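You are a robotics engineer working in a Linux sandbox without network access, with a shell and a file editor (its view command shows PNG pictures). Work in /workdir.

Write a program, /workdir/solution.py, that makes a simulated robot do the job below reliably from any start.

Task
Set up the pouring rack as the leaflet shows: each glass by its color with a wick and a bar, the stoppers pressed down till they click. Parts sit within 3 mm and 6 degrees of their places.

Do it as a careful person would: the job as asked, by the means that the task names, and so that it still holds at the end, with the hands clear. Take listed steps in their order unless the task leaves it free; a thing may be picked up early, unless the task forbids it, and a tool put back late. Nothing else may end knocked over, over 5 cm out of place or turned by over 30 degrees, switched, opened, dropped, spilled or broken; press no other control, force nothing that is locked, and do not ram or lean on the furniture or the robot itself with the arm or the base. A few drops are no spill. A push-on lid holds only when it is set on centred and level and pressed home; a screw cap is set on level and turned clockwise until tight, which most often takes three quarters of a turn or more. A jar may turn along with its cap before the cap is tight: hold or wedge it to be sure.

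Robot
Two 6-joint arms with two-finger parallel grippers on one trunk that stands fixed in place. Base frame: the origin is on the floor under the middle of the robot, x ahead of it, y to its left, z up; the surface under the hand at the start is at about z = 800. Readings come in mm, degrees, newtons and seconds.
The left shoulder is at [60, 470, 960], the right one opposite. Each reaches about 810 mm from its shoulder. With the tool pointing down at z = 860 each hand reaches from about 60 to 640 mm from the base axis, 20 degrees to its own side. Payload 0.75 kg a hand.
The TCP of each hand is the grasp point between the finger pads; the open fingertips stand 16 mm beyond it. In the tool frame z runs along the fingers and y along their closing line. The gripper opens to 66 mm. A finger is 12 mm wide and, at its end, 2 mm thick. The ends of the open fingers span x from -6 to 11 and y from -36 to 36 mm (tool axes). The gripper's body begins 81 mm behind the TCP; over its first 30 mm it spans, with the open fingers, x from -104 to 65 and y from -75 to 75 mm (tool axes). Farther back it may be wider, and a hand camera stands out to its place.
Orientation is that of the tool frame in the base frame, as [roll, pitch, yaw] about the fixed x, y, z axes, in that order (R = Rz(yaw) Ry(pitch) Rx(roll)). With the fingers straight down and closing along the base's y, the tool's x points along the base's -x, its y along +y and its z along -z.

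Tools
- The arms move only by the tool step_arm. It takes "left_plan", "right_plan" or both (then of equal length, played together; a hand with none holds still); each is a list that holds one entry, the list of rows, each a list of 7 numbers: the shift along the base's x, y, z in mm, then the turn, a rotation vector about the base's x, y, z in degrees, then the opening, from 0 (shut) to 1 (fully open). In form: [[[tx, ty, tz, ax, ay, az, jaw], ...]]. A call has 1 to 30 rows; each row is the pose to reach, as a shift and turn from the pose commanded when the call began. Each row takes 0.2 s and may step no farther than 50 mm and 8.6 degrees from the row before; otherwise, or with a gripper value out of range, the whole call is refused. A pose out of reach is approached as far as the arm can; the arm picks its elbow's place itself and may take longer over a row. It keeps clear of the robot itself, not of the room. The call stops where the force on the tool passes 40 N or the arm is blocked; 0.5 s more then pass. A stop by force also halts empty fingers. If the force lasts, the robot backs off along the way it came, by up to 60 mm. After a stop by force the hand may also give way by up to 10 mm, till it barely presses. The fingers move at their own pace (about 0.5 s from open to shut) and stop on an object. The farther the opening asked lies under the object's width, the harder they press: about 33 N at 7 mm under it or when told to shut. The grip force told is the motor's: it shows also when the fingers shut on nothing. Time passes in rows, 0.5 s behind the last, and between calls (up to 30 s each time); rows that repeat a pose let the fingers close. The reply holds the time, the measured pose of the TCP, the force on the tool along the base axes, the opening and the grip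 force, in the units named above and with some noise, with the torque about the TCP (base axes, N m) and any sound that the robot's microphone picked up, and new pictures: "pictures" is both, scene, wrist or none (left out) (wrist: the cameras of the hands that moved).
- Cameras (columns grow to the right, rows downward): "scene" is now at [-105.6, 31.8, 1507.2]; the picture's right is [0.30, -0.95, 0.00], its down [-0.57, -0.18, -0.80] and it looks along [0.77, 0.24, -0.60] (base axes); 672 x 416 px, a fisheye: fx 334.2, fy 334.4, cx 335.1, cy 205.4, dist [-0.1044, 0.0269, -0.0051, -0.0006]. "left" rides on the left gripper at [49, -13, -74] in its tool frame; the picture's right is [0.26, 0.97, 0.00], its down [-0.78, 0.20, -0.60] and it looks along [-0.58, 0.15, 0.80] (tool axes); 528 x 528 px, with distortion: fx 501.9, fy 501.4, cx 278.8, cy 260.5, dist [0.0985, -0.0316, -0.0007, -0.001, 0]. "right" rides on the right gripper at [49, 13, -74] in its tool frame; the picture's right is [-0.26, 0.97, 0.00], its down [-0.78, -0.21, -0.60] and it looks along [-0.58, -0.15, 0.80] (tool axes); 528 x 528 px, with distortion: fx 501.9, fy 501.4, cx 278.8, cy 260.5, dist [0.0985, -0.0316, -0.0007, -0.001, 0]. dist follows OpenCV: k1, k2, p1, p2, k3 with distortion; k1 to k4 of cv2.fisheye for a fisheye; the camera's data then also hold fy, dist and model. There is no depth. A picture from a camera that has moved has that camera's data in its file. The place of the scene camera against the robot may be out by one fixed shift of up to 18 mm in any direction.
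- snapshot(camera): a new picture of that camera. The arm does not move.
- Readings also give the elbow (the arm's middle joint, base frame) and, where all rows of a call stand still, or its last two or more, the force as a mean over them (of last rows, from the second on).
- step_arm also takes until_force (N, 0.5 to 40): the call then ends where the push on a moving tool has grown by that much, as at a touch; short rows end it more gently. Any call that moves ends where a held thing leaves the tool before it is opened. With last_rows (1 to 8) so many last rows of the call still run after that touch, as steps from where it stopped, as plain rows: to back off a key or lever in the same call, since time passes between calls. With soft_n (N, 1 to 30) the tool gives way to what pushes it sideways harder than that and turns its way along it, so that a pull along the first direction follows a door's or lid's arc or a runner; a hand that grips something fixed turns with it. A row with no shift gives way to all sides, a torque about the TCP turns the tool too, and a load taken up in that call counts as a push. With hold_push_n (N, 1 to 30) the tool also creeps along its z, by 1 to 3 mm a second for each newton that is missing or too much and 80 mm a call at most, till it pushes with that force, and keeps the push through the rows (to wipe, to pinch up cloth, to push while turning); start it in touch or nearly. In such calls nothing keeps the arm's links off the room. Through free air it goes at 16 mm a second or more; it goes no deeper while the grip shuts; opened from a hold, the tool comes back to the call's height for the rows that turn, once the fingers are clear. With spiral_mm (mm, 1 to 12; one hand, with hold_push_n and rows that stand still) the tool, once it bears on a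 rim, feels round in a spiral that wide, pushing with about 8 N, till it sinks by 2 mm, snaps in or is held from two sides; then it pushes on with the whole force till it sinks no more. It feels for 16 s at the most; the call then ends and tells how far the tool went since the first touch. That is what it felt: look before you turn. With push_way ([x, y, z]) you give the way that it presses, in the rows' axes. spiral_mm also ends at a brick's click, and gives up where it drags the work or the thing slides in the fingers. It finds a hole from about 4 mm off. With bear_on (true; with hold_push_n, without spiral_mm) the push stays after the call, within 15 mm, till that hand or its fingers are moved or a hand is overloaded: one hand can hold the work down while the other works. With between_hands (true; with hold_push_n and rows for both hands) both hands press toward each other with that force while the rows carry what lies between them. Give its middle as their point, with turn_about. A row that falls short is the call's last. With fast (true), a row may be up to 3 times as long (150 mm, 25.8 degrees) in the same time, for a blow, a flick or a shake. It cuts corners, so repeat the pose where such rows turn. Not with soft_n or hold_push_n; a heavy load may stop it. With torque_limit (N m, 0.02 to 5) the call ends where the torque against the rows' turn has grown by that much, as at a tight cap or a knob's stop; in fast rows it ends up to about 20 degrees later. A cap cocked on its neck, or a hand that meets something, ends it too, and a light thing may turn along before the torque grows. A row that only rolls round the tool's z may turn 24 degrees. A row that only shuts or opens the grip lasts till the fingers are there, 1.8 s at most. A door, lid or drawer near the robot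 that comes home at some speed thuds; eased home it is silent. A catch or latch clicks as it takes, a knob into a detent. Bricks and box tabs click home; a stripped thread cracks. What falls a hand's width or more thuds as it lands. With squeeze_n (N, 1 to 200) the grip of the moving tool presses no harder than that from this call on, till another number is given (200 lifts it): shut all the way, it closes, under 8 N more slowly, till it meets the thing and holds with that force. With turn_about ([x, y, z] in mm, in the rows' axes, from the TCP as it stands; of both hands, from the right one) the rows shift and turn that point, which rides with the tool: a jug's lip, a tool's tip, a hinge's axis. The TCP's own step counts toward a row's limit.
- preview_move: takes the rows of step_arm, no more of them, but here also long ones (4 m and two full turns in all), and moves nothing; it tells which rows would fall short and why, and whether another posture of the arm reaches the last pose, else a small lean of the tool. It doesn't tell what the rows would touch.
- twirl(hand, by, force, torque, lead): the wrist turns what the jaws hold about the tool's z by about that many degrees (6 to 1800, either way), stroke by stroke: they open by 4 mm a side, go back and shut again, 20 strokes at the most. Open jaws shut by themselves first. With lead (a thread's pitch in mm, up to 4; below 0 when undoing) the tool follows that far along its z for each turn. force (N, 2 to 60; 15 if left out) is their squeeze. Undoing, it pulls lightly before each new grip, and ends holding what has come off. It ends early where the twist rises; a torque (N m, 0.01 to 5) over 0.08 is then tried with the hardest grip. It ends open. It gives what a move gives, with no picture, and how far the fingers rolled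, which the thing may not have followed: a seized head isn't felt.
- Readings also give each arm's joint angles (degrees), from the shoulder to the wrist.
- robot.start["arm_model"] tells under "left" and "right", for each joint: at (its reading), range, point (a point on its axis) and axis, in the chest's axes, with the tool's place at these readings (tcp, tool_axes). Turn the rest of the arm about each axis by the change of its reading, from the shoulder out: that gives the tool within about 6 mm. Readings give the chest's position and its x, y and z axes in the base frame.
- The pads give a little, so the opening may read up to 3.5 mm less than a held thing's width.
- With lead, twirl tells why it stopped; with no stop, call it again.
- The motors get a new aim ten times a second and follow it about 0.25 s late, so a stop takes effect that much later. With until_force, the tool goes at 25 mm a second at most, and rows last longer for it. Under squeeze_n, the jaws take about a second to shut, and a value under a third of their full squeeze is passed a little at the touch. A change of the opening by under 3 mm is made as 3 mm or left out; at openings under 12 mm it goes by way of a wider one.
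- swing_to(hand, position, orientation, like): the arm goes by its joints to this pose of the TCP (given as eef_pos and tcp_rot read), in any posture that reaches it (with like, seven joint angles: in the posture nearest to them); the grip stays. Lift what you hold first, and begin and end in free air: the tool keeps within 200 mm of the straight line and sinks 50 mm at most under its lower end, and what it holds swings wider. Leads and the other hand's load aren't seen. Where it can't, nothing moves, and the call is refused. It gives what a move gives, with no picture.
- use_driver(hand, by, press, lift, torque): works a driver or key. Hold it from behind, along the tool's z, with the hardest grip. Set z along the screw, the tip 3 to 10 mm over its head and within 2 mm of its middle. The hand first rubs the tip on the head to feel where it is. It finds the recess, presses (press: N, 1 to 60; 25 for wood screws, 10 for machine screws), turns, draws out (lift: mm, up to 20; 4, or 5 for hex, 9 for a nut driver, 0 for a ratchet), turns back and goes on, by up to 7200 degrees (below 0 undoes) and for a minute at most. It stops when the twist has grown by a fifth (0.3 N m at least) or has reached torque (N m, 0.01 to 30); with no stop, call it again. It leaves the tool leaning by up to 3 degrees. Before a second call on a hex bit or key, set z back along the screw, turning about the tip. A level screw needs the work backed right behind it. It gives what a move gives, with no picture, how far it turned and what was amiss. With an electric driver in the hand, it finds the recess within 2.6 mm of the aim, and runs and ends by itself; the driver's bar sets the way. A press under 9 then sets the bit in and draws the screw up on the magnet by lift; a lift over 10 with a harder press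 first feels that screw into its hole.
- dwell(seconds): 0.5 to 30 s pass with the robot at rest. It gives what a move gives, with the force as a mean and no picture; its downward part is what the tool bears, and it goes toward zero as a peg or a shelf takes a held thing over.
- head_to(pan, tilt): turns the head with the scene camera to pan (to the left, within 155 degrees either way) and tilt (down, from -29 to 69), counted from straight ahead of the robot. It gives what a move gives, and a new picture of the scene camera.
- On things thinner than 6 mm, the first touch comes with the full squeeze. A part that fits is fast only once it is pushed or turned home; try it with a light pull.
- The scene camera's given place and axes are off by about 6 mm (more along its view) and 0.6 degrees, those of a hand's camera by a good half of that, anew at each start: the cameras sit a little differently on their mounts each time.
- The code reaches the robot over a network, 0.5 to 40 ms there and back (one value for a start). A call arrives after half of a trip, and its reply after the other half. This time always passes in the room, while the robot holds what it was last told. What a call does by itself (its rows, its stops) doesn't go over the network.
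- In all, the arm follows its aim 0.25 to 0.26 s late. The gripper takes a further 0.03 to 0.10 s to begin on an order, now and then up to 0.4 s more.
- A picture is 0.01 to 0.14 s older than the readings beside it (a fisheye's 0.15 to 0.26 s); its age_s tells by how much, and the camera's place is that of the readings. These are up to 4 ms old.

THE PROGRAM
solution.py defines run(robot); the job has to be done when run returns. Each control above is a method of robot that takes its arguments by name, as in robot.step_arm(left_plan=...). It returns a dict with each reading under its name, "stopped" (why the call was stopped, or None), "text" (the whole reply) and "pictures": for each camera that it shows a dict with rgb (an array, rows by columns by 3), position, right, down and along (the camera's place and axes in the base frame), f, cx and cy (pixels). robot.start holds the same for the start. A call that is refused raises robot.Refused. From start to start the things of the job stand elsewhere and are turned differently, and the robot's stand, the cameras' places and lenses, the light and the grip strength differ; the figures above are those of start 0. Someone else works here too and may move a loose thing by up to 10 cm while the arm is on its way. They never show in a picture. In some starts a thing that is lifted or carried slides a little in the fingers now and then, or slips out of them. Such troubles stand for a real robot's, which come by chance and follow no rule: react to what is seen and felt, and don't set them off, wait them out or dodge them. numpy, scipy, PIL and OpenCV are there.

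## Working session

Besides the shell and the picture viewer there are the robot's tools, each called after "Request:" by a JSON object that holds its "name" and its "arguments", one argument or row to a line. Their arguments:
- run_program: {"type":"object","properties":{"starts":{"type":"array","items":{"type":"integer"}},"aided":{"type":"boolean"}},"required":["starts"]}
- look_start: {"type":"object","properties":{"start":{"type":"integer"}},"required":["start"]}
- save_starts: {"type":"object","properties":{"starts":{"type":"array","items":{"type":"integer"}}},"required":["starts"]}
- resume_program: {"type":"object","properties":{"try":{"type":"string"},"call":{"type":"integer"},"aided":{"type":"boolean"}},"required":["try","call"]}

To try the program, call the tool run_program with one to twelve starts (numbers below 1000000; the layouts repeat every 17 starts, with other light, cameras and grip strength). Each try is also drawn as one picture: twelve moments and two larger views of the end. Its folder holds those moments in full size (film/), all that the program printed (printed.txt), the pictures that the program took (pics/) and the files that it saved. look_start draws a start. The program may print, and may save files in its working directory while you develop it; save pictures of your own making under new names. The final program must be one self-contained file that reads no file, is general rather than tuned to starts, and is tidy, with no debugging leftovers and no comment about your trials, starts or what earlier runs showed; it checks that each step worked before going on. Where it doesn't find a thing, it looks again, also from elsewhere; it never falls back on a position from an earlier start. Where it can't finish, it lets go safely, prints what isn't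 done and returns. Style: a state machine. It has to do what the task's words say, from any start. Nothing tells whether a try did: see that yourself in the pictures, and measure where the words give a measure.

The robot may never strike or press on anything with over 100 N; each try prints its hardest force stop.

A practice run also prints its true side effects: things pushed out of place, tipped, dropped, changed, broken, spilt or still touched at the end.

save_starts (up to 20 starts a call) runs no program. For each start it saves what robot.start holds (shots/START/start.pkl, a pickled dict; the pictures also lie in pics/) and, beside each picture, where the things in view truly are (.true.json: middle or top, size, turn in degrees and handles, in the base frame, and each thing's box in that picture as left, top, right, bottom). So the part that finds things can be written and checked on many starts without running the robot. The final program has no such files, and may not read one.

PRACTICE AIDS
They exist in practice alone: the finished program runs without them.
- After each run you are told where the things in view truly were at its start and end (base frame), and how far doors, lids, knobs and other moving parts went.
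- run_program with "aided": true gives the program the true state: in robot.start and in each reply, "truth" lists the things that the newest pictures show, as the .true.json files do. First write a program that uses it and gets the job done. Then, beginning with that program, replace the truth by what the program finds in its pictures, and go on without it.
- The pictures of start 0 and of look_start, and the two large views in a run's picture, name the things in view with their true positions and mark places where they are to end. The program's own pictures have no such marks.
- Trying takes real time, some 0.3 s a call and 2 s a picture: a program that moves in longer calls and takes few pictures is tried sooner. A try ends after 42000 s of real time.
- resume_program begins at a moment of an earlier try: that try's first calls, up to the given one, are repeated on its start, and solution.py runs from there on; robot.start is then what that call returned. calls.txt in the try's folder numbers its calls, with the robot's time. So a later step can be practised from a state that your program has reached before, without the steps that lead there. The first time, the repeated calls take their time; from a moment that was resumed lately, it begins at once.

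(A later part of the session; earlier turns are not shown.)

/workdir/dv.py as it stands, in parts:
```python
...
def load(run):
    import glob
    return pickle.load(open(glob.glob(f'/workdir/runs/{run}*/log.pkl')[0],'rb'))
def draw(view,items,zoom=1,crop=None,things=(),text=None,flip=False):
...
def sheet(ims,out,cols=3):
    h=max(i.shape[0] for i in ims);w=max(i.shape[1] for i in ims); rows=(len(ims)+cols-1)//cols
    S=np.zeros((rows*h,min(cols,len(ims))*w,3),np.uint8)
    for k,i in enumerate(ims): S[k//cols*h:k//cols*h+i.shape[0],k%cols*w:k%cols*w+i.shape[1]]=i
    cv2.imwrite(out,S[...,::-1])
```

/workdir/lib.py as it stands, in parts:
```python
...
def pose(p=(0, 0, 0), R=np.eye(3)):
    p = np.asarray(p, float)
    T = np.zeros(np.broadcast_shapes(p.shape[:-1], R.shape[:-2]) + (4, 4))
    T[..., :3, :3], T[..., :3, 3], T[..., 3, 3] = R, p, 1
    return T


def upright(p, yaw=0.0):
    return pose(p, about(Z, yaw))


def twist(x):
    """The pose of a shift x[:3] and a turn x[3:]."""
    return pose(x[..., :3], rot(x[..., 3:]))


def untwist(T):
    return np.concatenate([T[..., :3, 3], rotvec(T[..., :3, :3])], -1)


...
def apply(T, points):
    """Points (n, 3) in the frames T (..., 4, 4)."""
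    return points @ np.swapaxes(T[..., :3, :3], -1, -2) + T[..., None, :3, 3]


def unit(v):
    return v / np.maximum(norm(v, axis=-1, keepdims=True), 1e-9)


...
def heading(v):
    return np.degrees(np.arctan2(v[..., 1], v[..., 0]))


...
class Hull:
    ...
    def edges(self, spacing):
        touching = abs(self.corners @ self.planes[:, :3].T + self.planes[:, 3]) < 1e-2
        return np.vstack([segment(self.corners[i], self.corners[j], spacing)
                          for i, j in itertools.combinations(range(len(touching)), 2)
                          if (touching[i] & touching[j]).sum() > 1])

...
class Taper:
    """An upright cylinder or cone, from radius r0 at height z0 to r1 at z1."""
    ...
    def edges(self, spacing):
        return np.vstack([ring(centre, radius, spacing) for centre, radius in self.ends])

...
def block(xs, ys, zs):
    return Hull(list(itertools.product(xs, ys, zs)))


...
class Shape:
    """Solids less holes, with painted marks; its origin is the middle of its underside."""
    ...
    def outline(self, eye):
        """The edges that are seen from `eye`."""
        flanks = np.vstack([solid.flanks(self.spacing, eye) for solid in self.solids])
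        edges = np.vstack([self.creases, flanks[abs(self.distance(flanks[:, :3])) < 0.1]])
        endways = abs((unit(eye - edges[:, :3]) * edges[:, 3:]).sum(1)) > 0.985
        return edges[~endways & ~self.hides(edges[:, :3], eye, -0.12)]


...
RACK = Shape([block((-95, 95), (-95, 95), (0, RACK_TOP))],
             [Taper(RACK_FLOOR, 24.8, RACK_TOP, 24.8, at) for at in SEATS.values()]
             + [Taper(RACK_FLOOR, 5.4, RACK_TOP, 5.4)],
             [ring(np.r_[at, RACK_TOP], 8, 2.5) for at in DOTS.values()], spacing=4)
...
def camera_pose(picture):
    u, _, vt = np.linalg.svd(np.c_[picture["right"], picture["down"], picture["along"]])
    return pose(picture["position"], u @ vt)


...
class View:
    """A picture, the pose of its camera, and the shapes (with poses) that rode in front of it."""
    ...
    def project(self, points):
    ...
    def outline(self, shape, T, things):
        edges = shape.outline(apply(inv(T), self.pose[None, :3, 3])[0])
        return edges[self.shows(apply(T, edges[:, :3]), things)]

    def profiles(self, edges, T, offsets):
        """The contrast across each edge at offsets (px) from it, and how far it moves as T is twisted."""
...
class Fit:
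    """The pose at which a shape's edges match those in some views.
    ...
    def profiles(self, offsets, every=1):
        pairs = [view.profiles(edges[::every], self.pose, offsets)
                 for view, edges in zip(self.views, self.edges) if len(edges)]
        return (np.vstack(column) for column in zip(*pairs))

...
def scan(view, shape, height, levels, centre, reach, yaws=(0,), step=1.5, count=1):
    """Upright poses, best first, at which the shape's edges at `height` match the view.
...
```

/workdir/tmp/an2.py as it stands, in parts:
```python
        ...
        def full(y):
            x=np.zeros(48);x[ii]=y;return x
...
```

View /workdir/tmp/m.png

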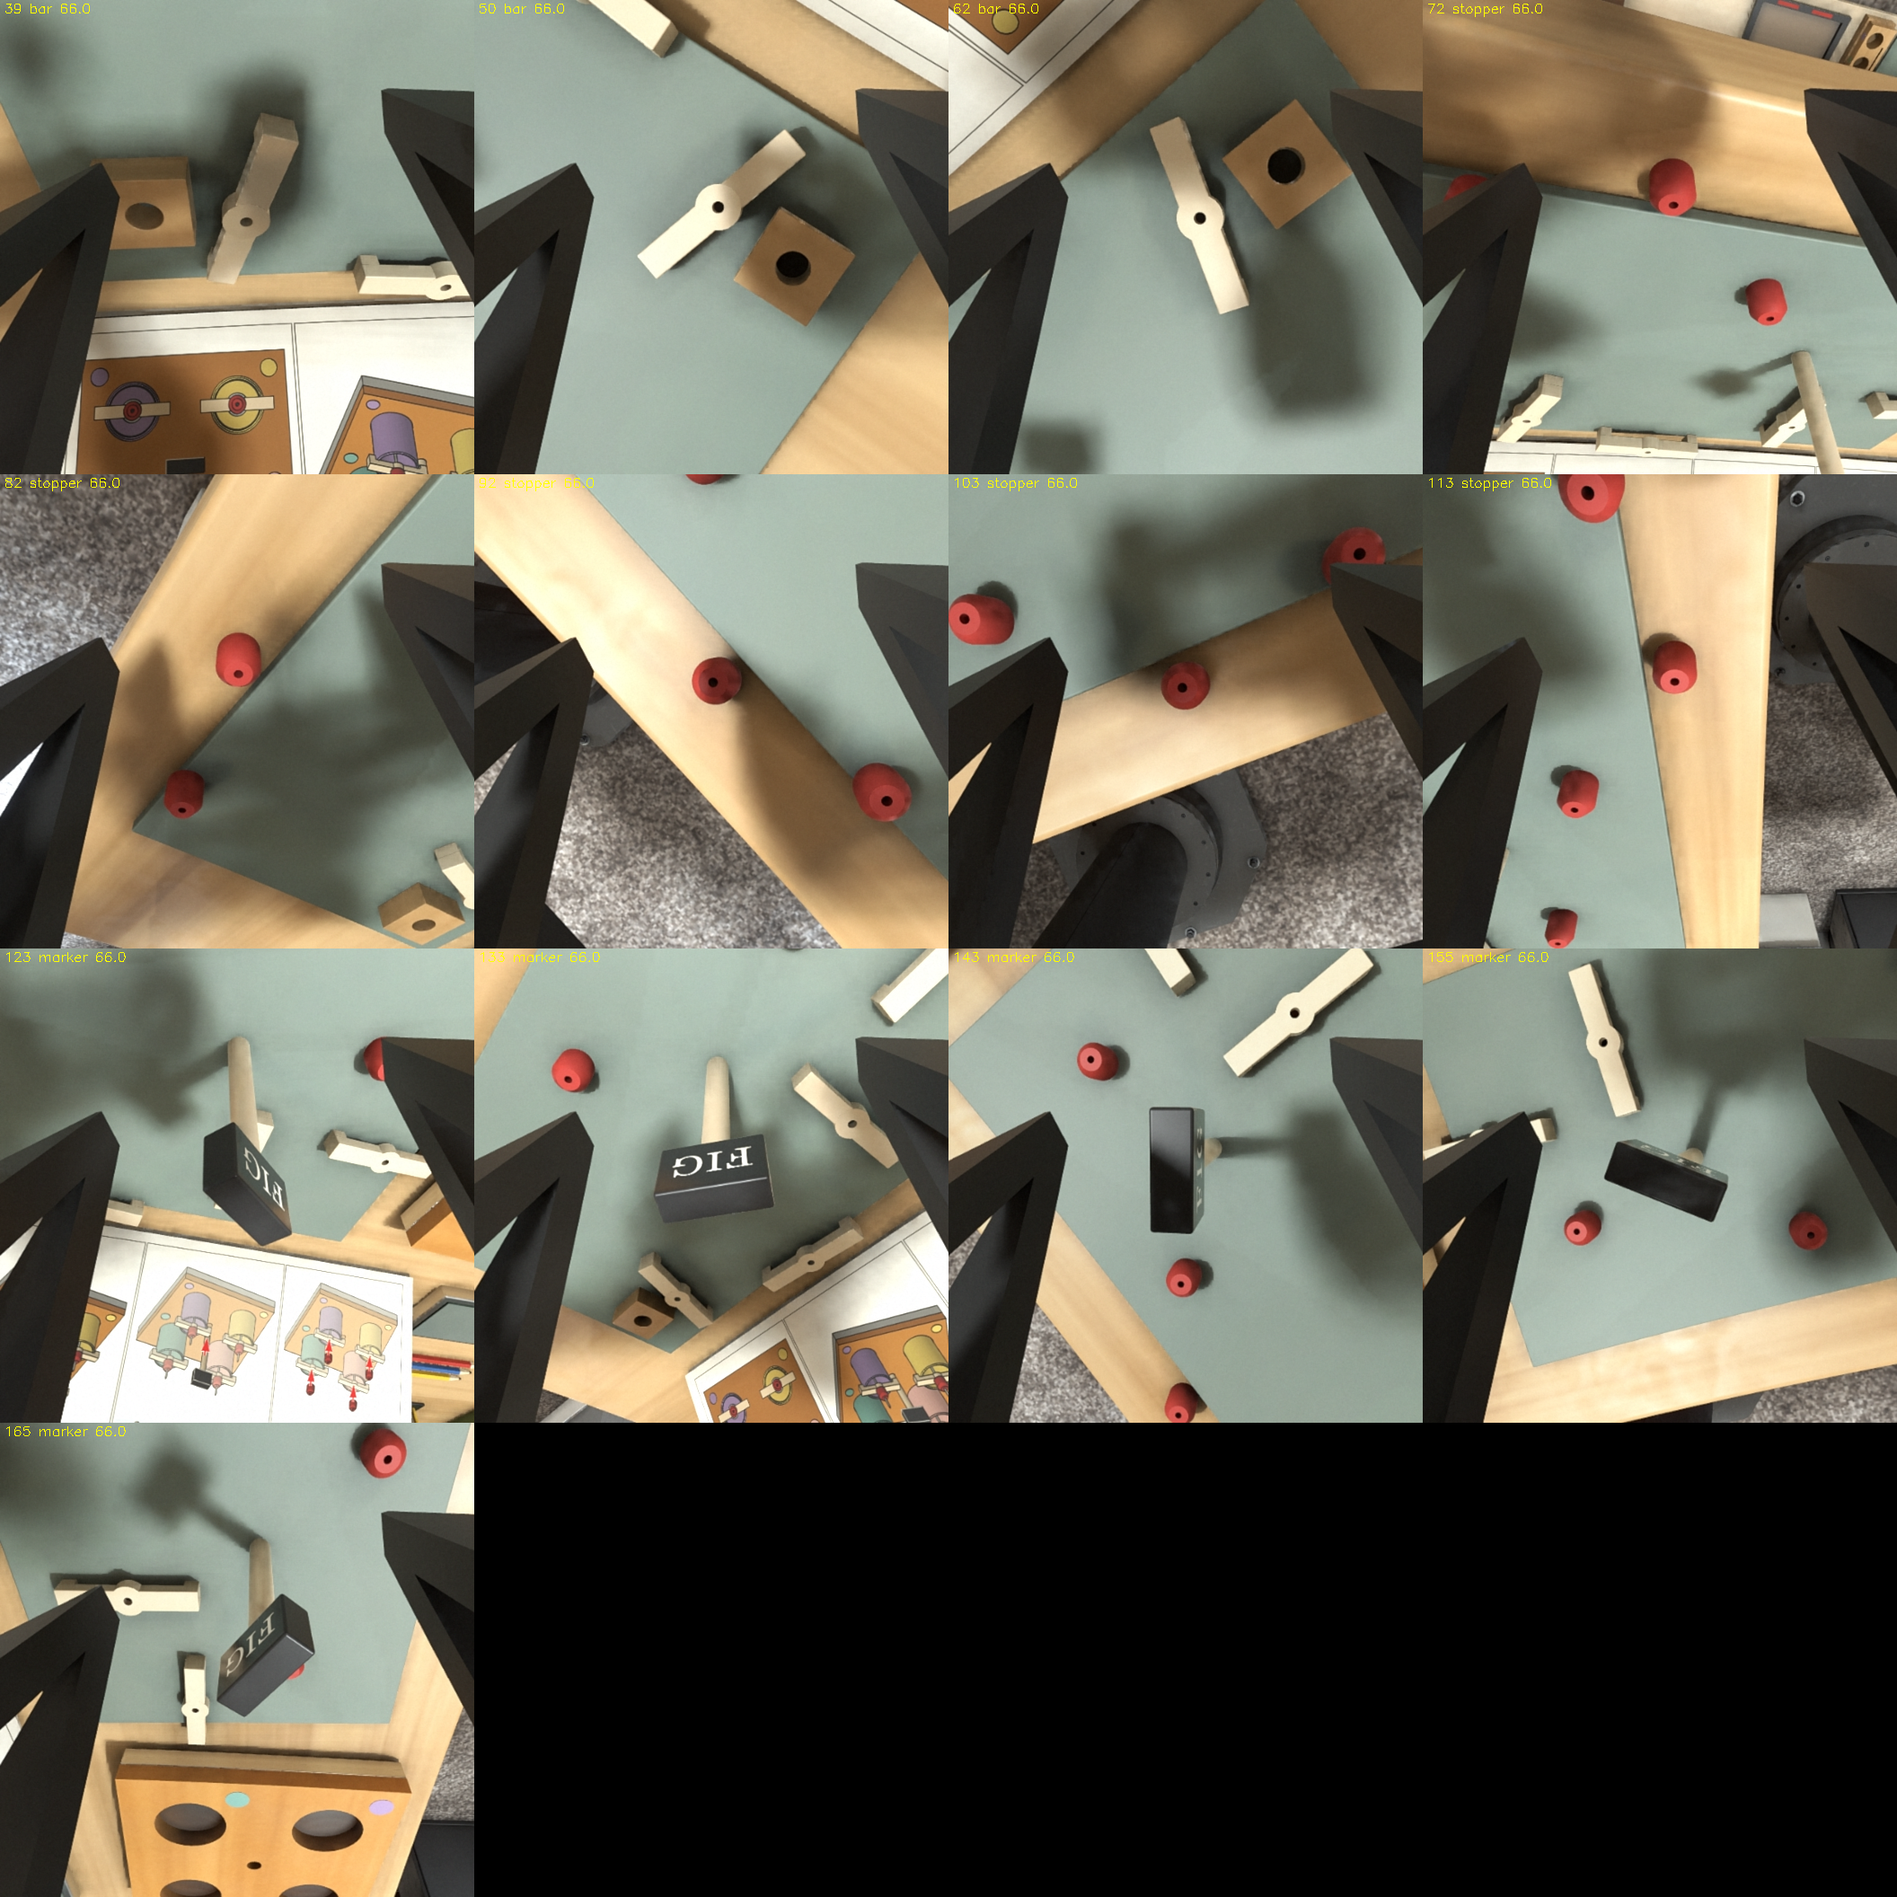

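View /workdir/tmp/m2.png

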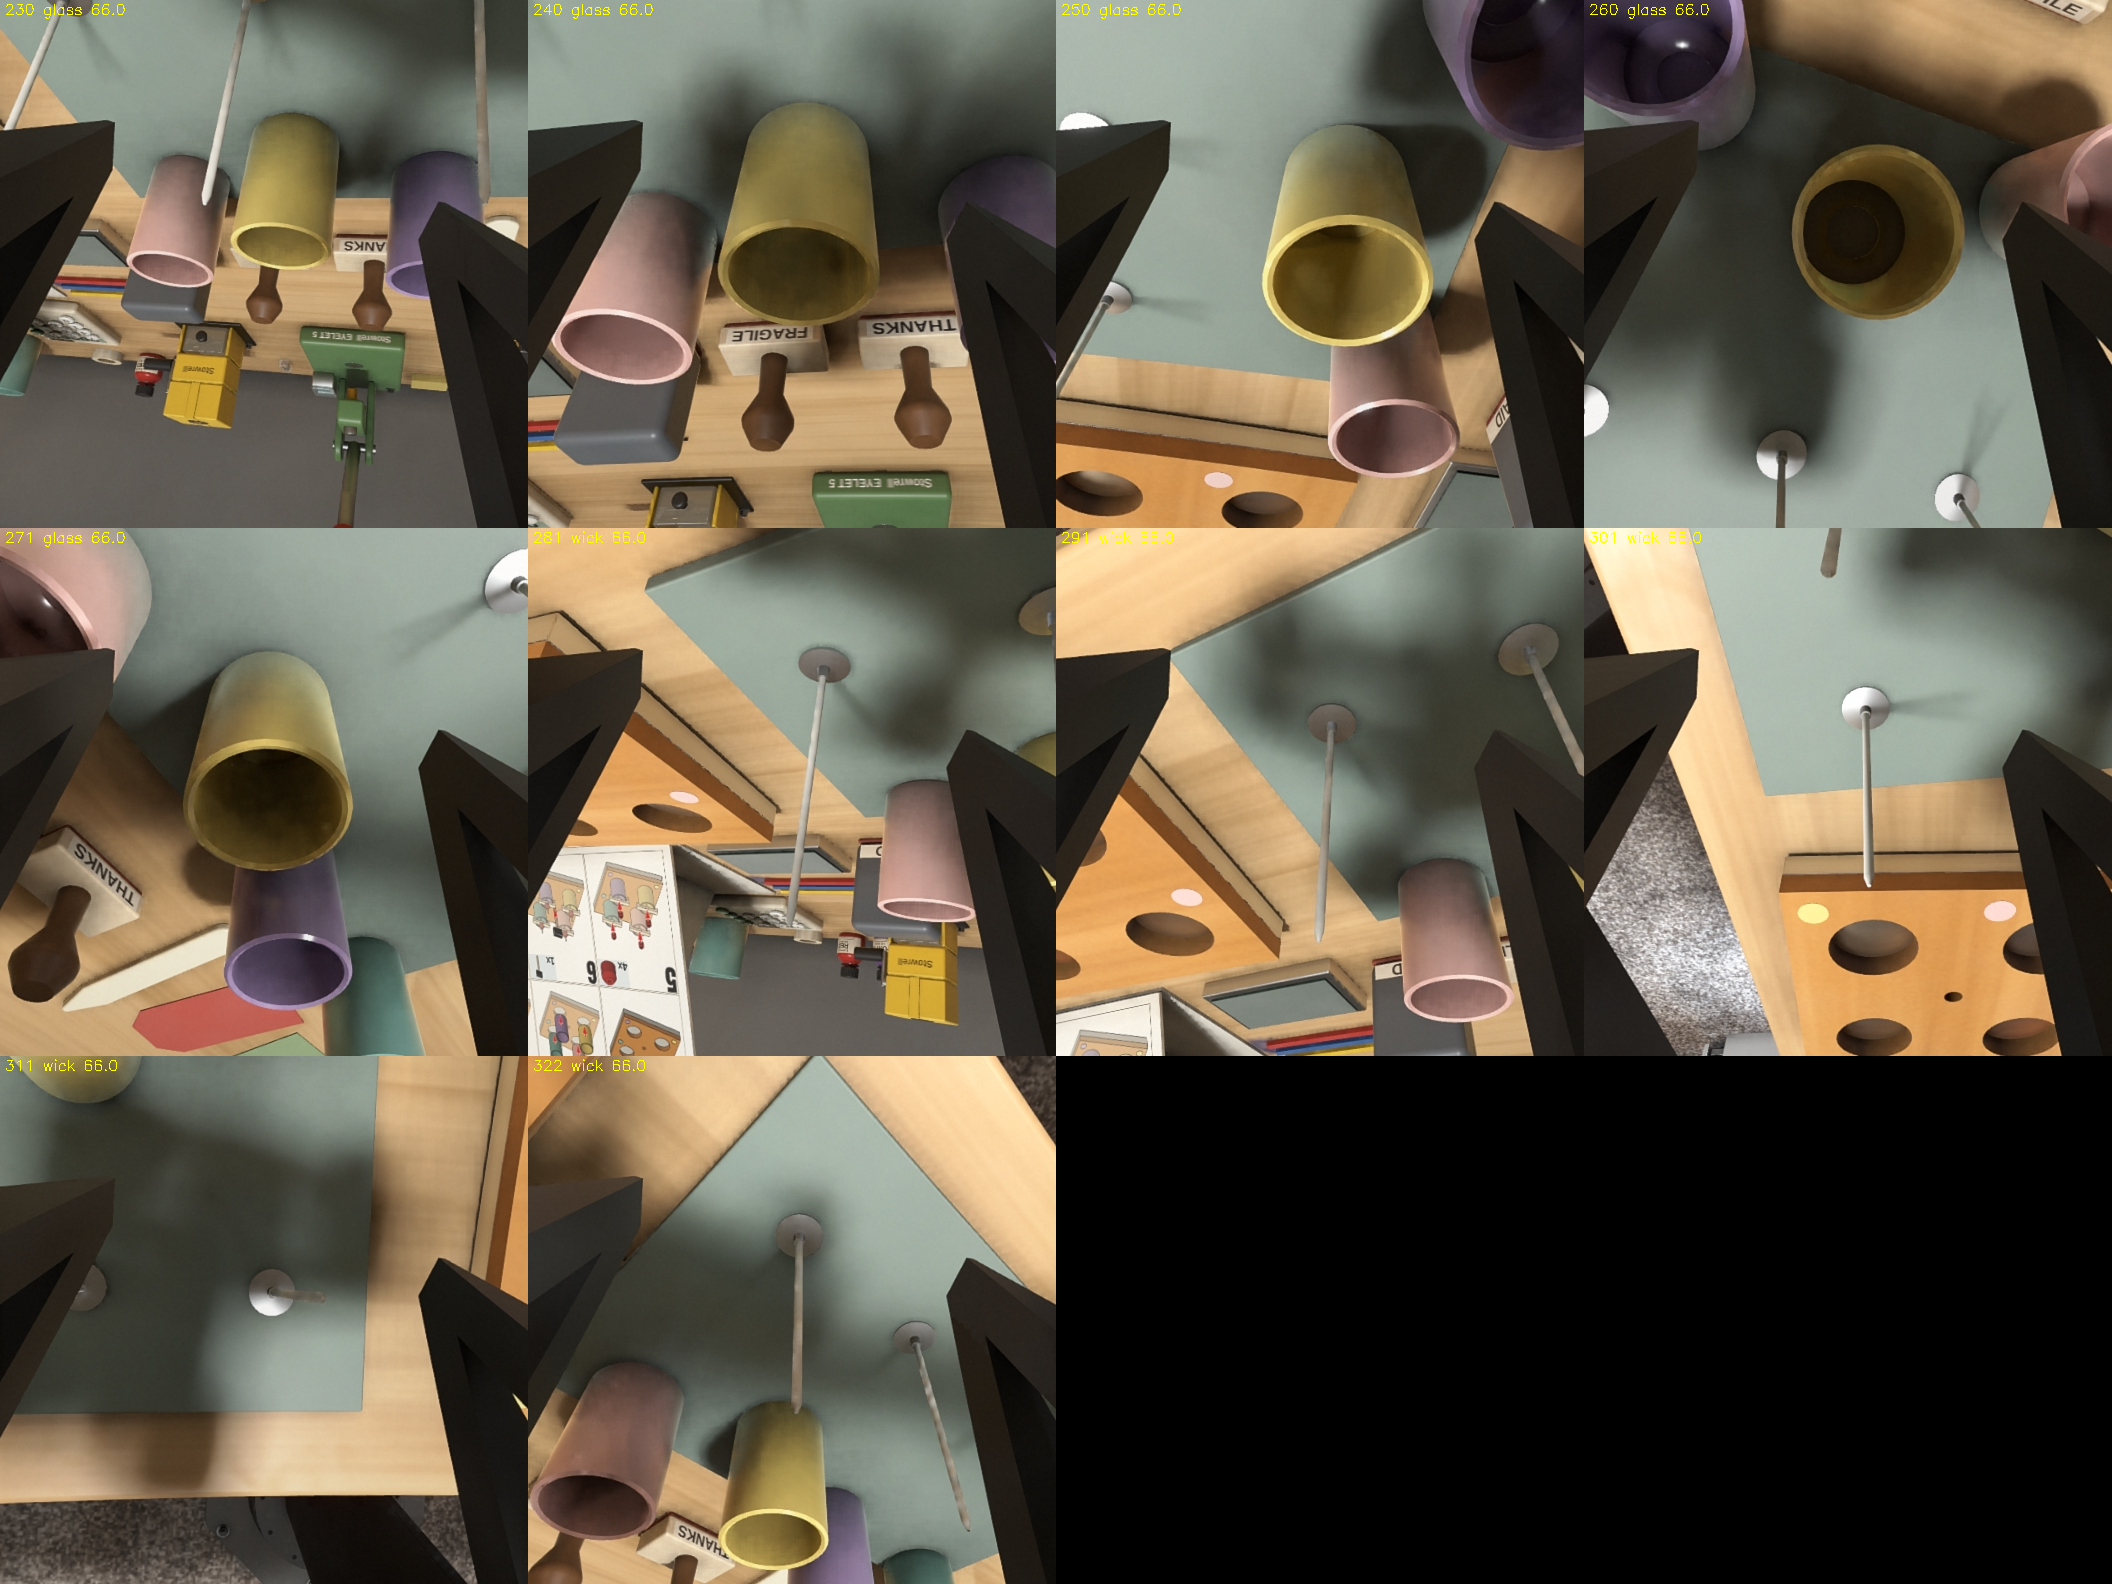

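```bash
cd /workdir && cat > tmp/dims.py <<'E'
import sys; sys.path.insert(0,'/workdir')
from dv import *
from scipy.optimize import least_squares
from scipy.spatial import cKDTree
def bar(p,s=1.5):
    L,w,h,t,f,rh,r=p
    return Shape([block((-L,L),(-w,w),(t,h)),block((-L,-f),(-w,w),(0,t+1)),block((f,L),(-w,w),(0,t+1)),Taper(t,rh,h,rh)],[Taper(t,r,h,r)],spacing=s)
def stopper(p,s=1):
    R,h1,h,rt,r=p
    return Shape([Taper(0,R,h1,R),Taper(h1,R,h,rt)],[Taper(0,r,h,r)],spacing=s)
def marker(p,s=2):
    r,L,w,h1,h=p
    return Shape([Taper(0,r,h1+1,r),block((-L,L),(-w,w),(h1,h))],spacing=s)
def glass(p,s=2.5):
    r0,r1,h,ri,rf,hf=p
    return Shape([Taper(0,r0,h,r1)],[Taper(hf,rf,h,ri)],spacing=s)
def wick(p,s=1.5):
    R,t,rc,hc,r,h1,h,rt=p
    return Shape([Taper(0,R,t,R),Taper(t,rc,hc,rc),Taper(hc,r,h1,r),Taper(h1,r,h,rt)],spacing=s)
def holder(p,s=2):
    L,h,r=p
    return Shape([block((-L,L),(-L,L),(0,h))],[Taper(1,r,h,r)],spacing=s)
def found(v,edges,T,w=3):
    off=np.arange(-w-1,w+1.1,.25); c,_=v.profiles(edges,T,off); k=(c*np.exp(-.5*(off/w)**2)).argmax(1)
    px=v.project(apply(T,edges[:,:3])); al=unit(v.project(apply(T,edges[:,:3]+.05*edges[:,3:]))-px); ac=np.c_[al[:,1],-al[:,0]]
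    ok=(c[np.arange(len(k)),k]>.8)&(abs(off[k])<w)
    return (px+off[k,None]*ac)[ok]
def measure(make,p,T,views,spread,out,zoom=2,half=130,w=(4,3,2)):
    p=np.array(p,float); p0=p.copy(); sh=make(p); T=Fit(sh,T,np.array(spread),views).pose
    Ts=[Fit(sh,T,np.array([.7,.7,.7,.2,.2,.2]),[v]).pose for v in views]
    for ww in w:
        sh=make(p); pts=[found(v,v.outline(sh,t,()),t,ww) for v,t in zip(views,Ts)]
        def res(p,Ts):
            sh=make(p); R=[]
            for v,t,P in zip(views,Ts,pts):
                e=v.outline(sh,t,()); px=v.project(apply(t,e[:,:3])); al=unit(v.project(apply(t,e[:,:3]+.05*e[:,3:]))-px)
                k=cKDTree(px).query(P)[1]; R.append(np.cross(al[k],P-px[k]))
            return np.concatenate(R)
        r0=res(p,Ts); n=len(p); J=[np.clip((res(p+.03*e,Ts)-r0)/.03,-8,8) for e in np.eye(n)]
        own=np.concatenate([[i]*len(P) for i,P in enumerate(pts)])
        Jp=[np.clip((res(p,[t@twist(.02*e) for t in Ts])-r0)/.02,-12,12) for e in np.eye(6)]
        A=np.array(J+Jp+[j*(own==i) for i in range(len(views)) for j in Jp[:3]]).T
        sig=np.r_[np.full(n,2.),np.maximum(spread,1e-3),np.full(3*len(views),.15)]
        cur=np.r_[p-p0,np.zeros(6),np.concatenate([untwist(inv(T)@t)[:3] for t in Ts])]
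        s=least_squares(lambda x:np.r_[r0+A@x,(cur+x)/sig],np.zeros(A.shape[1]),loss='soft_l1',f_scale=.5).x
        p=p+s[:n]; T=T@twist(s[n:n+6]); Ts=[T@twist(np.r_[(cur+s)[n+6+3*i:n+9+3*i],0,0,0]) for i in range(len(views))]
    print(make.__name__,p,'pose',untwist(T),'res',np.median(abs(r0)))
    sh=make(p)
    return [draw(v,[(sh,t)],zoom,(v.project(apply(t,sh.centre[None]))[0],half)) for v,t in zip(views,Ts)]
def views(L,tag): return [View(list(r['pictures'].values())[0],r['cam']) for n,k,r,t in L if t==tag]
if __name__=='__main__':
    L=load('009'); s=[3,3,3,.01,.01,3]; s0=[3,3,3,.01,.01,.01]
    ims=measure(bar,[34,5,12,5,27,8,2],upright([489,-362,808],-18),views(L,'bar'),s,0,1.6,130)[:2]
    ims+=measure(holder,[16,12,6],upright([487,-395,808],-4),views(L,'bar'),s,0,1.6,130)[:2]
    ims+=measure(stopper,[8,10,15,5,1.6],upright([316,-324,800]),views(L,'stopper'),s0,0,4,52)[:4]
    ims+=measure(marker,[5,17,6,77,99],upright([411,-228,808],51),views(L,'marker'),s,0,1.6,130)[:4]
    ims+=measure(glass,[22.5,25,65,22,20,6],upright([468,289,808]),views(L,'glass'),s0,0,1.6,130)[:4]
    ims+=measure(wick,[10,.6,2.2,5,1.4,95,99,.3],upright([374,210,808]),views(L,'wick'),s0,0,1.3,160)[:4]
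    sheet(ims,'tmp/m.png',4)
E
python3 tmp/dims.py 2>&1 | grep -v Warn
```

```text
  k=cKDTree(px).query(P)[1]; R.append(np.cross(al[k],P-px[k]))
bar [33.89  5.49 11.25  4.76 26.96  8.14  1.72] pose [ 487.79 -362.17  807.83   -0.     -0.    -18.02] res 0.2499999999999883
holder [14.99 12.97  5.82] pose [ 483.56 -395.23  806.43   -0.      0.     -0.16] res 0.2500000000000071
stopper [ 7.95 10.59 14.96  5.03  1.37] pose [ 314.41 -323.83  798.7     0.     -0.      0.  ] res 0.24999999999999425
marker [ 4.92 16.66  5.8  75.92 98.88] pose [ 409.6  -228.25  806.82   -0.02   -0.     51.16] res 0.25000000000000633
glass [24.07 25.03 63.07 21.83 20.    6.  ] pose [469.99 289.13 809.91   0.     0.     0.  ] res 0.24999999999998446
wick [10.04  0.6   1.94  5.89  1.33 93.75 99.13  0.5 ] pose [375.58 210.24 808.96   0.    -0.01   0.  ] res 0.2500000000000082
```

View /workdir/tmp/m.png

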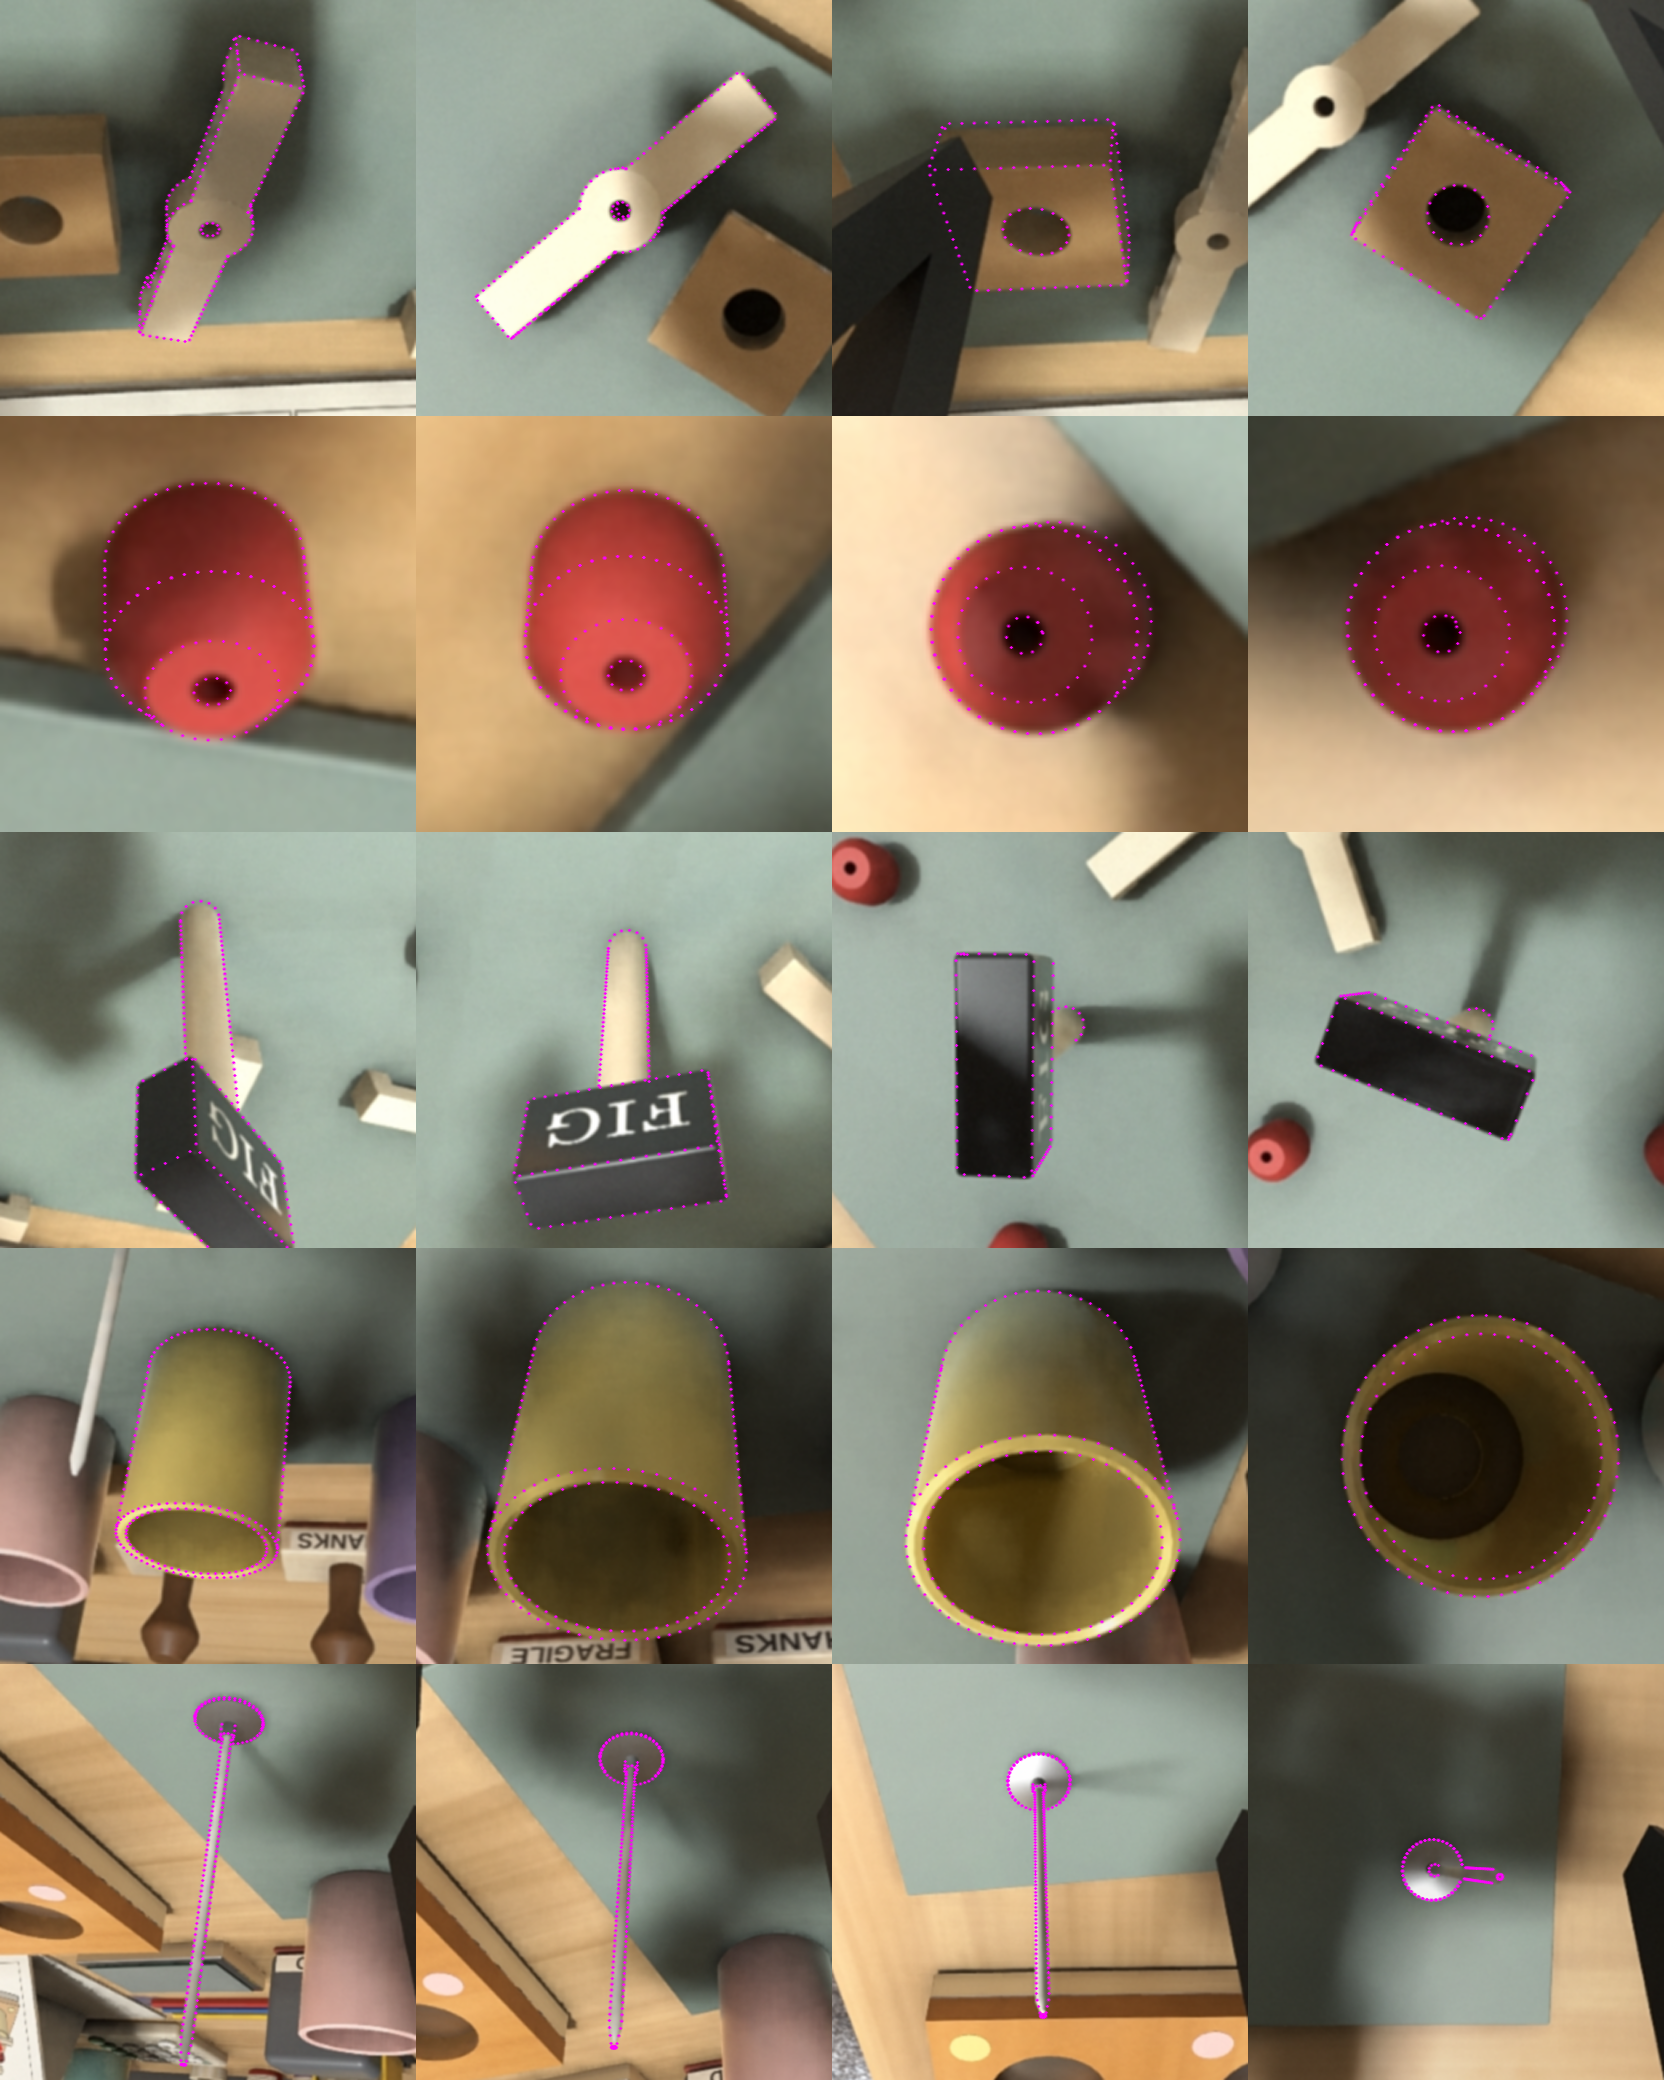

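```bash
cd /workdir && cat > tmp/t5.py <<'E'
import sys; sys.path.insert(0,'/workdir')
from dv import *
L=load('009')
def ray(v,px):
    Km=np.array([[v.focal[0],0,v.middle[0]],[0,v.focal[1],v.middle[1]],[0,0,1]]); a=np.array(px,float).reshape(-1,1,2)
    n=(cv2.fisheye.undistortPoints(a,Km,v.dist) if v.fisheye else cv2.undistortPoints(a,Km,v.dist)).reshape(-1,2)
    return unit(np.c_[n,np.ones(len(n))])@v.pose[:3,:3].T
def tv(i): r=L[i][2]; return View(list(r['pictures'].values())[0],inv(r['tool'])@r['cam']),r['width']
def onplane(v,px,ax,val): d=ray(v,px); o=v.pose[:3,3]; return o+d*((val-o[ax])/d[:,ax])[:,None]
def tri(obs):
    A=np.zeros((3,3));b=np.zeros(3)
    for o,d in obs: M=np.eye(3)-np.outer(d,d);A+=M;b+=M@o
    return np.linalg.solve(A,b)
if __name__=='__main__':
    print(tv(19)[0].pose)
    for i,px in ((19,[(148,174),(166,212),(113,527),(0,345)]),(21,[(182,165),(197,205),(160,527)]),(23,[(214,157),(230,196),(210,527),(86,292),(0,295)]),(25,[(238,152),(251,191),(238,527),(127,282),(60,282)]),(29,[(113,182),(132,219),(63,527)])):
        v,w=tv(i); print(w,'L',onplane(v,px,1,-w/2).round(1).tolist())
    for i,px in ((19,[(384,112),(389,158),(527,430)]),(21,[(346,122),(353,165),(510,527)]),(23,[(310,131),(318,172),(442,527),(370,211)]),(25,[(286,137),(295,178),(381,527),(315,224)]),(29,[(425,101),(428,147),(527,320)])):
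        v,w=tv(i); print(w,'R',onplane(v,px,1,w/2).round(1).tolist())
    # leaflet
    def wv(i): r=L[i][2]; return View(list(r['pictures'].values())[0],r['cam'])
    print('bottom',onplane(wv(175),[(0,112),(430,137)],2,800),onplane(wv(185),[(130,205),(500,2)],2,800),onplane(wv(196),[(150,40),(415,263)],2,800))
    for a in ([(175,(269,340)),(185,(347,322)),(196,(210,335))],[(175,(269,141)),(185,(277,142)),(196,(272,155))],[(175,(411,338)),(196,(307,377))]):
        print(tri([(wv(i).pose[:3,3],ray(wv(i),[p])[0]) for i,p in a]))
    hp=L[3][2]['pictures']['scene']; v=View(hp,camera_pose(hp)); print(v.pose)
    sc,g=scan(v,RACK,28,[800],[400,-50],200,np.arange(0,360,4),3)[0]; f=Fit(RACK,g,np.array([5,5,10,1,1,3]),[v]); print(sc,untwist(g),untwist(f.pose),f.matched)
    v.pose=upright([412,20,800],-4)@inv(upright(f.pose[:3,3],heading(f.pose[:3,0])))@v.pose
    print(onplane(v,[(347,192),(479,191),(64,262),(531,268)],2,800))
    print(ray(v,[(346,87),(485,95)]),v.pose[:3,3])
    cv2.imwrite('tmp/m.png',draw(v,[(RACK,upright([412,20,800],-4))],3.5,((340,180),210))[:1000,:,::-1])
E
python3 tmp/t5.py
```

```text
[[ -0.25  -0.78  -0.58  46.88]
 [  0.97  -0.2   -0.15  14.14]
 [  0.    -0.6    0.8  -80.03]
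 [  0.     0.     0.     1.  ]]
49.9 L [[6.5, -25.0, 16.5], [-3.1, -25.0, 16.6], [-15.0, -25.0, -45.8], [15.5, -25.0, -41.0]]
35.1 L [[6.4, -17.6, 17.3], [-3.0, -17.6, 16.2], [-14.0, -17.6, -47.3]]
20.0 L [[7.2, -10.0, 15.5], [-2.9, -10.0, 16.8], [-12.2, -10.0, -49.2], [22.8, -10.0, -45.2], [29.6, -10.0, -53.3]]
9.9 L [[6.9, -4.9, 15.6], [-2.3, -4.9, 15.5], [-8.0, -5.0, -51.8], [24.2, -4.9, -47.0], [30.2, -4.9, -54.2]]
66.0 L [[6.4, -33.0, 16.8], [-3.0, -33.0, 16.7], [-15.6, -33.0, -44.4]]
49.9 R [[6.8, 25.0, 17.4], [-4.2, 25.0, 19.4], [5.1, 25.0, -53.5]]
35.1 R [[5.3, 17.6, 21.0], [-7.5, 17.6, 26.7], [25.6, 17.6, -70.3]]
20.0 R [[5.8, 10.0, 19.9], [-0.2, 10.0, 12.9], [136.2, 10.0, -121.9], [98.8, 10.0, -162.0]]
9.9 R [[6.1, 4.9, 19.2], [-1.4, 4.9, 15.1], [-99.3, 4.9, -9.9], [-26.9, 4.9, 36.0]]
66.0 R [[6.4, 33.0, 18.5], [-3.7, 33.0, 19.1], [-3.9, 33.0, -32.9]]
bottom [[ 565.91 -398.29  800.  ]
 [ 562.8  -122.51  800.  ]] [[ 571.65 -378.39  800.  ]
 [ 564.01  -99.4   800.  ]] [[ 563.28 -342.38  800.  ]
 [ 562.08  -26.52  800.  ]]
[ 627.38 -239.96  923.69]
[ 562.32 -242.52  815.36]
[ 626.58 -140.94  925.13]
[[  -0.     -0.74    0.67 -112.2 ]
 [  -1.      0.     -0.     -0.  ]
 [   0.     -0.67   -0.74 1487.2 ]
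 [   0.      0.      0.      1.  ]]
0.6299078 [406.  16. 800.   0.   0.  -4.] [410.3   14.67 794.39  -0.18   0.3   -3.15] 0.905241935483871
[[ 565.83  -31.68  800.  ]
 [ 568.77 -455.13  800.  ]
 [ 270.08  925.47  800.  ]
 [ 269.44 -542.24  800.  ]]
[[ 0.89 -0.05 -0.46]
 [ 0.79 -0.45 -0.41]] [-110.66   13.11 1492.81]
```

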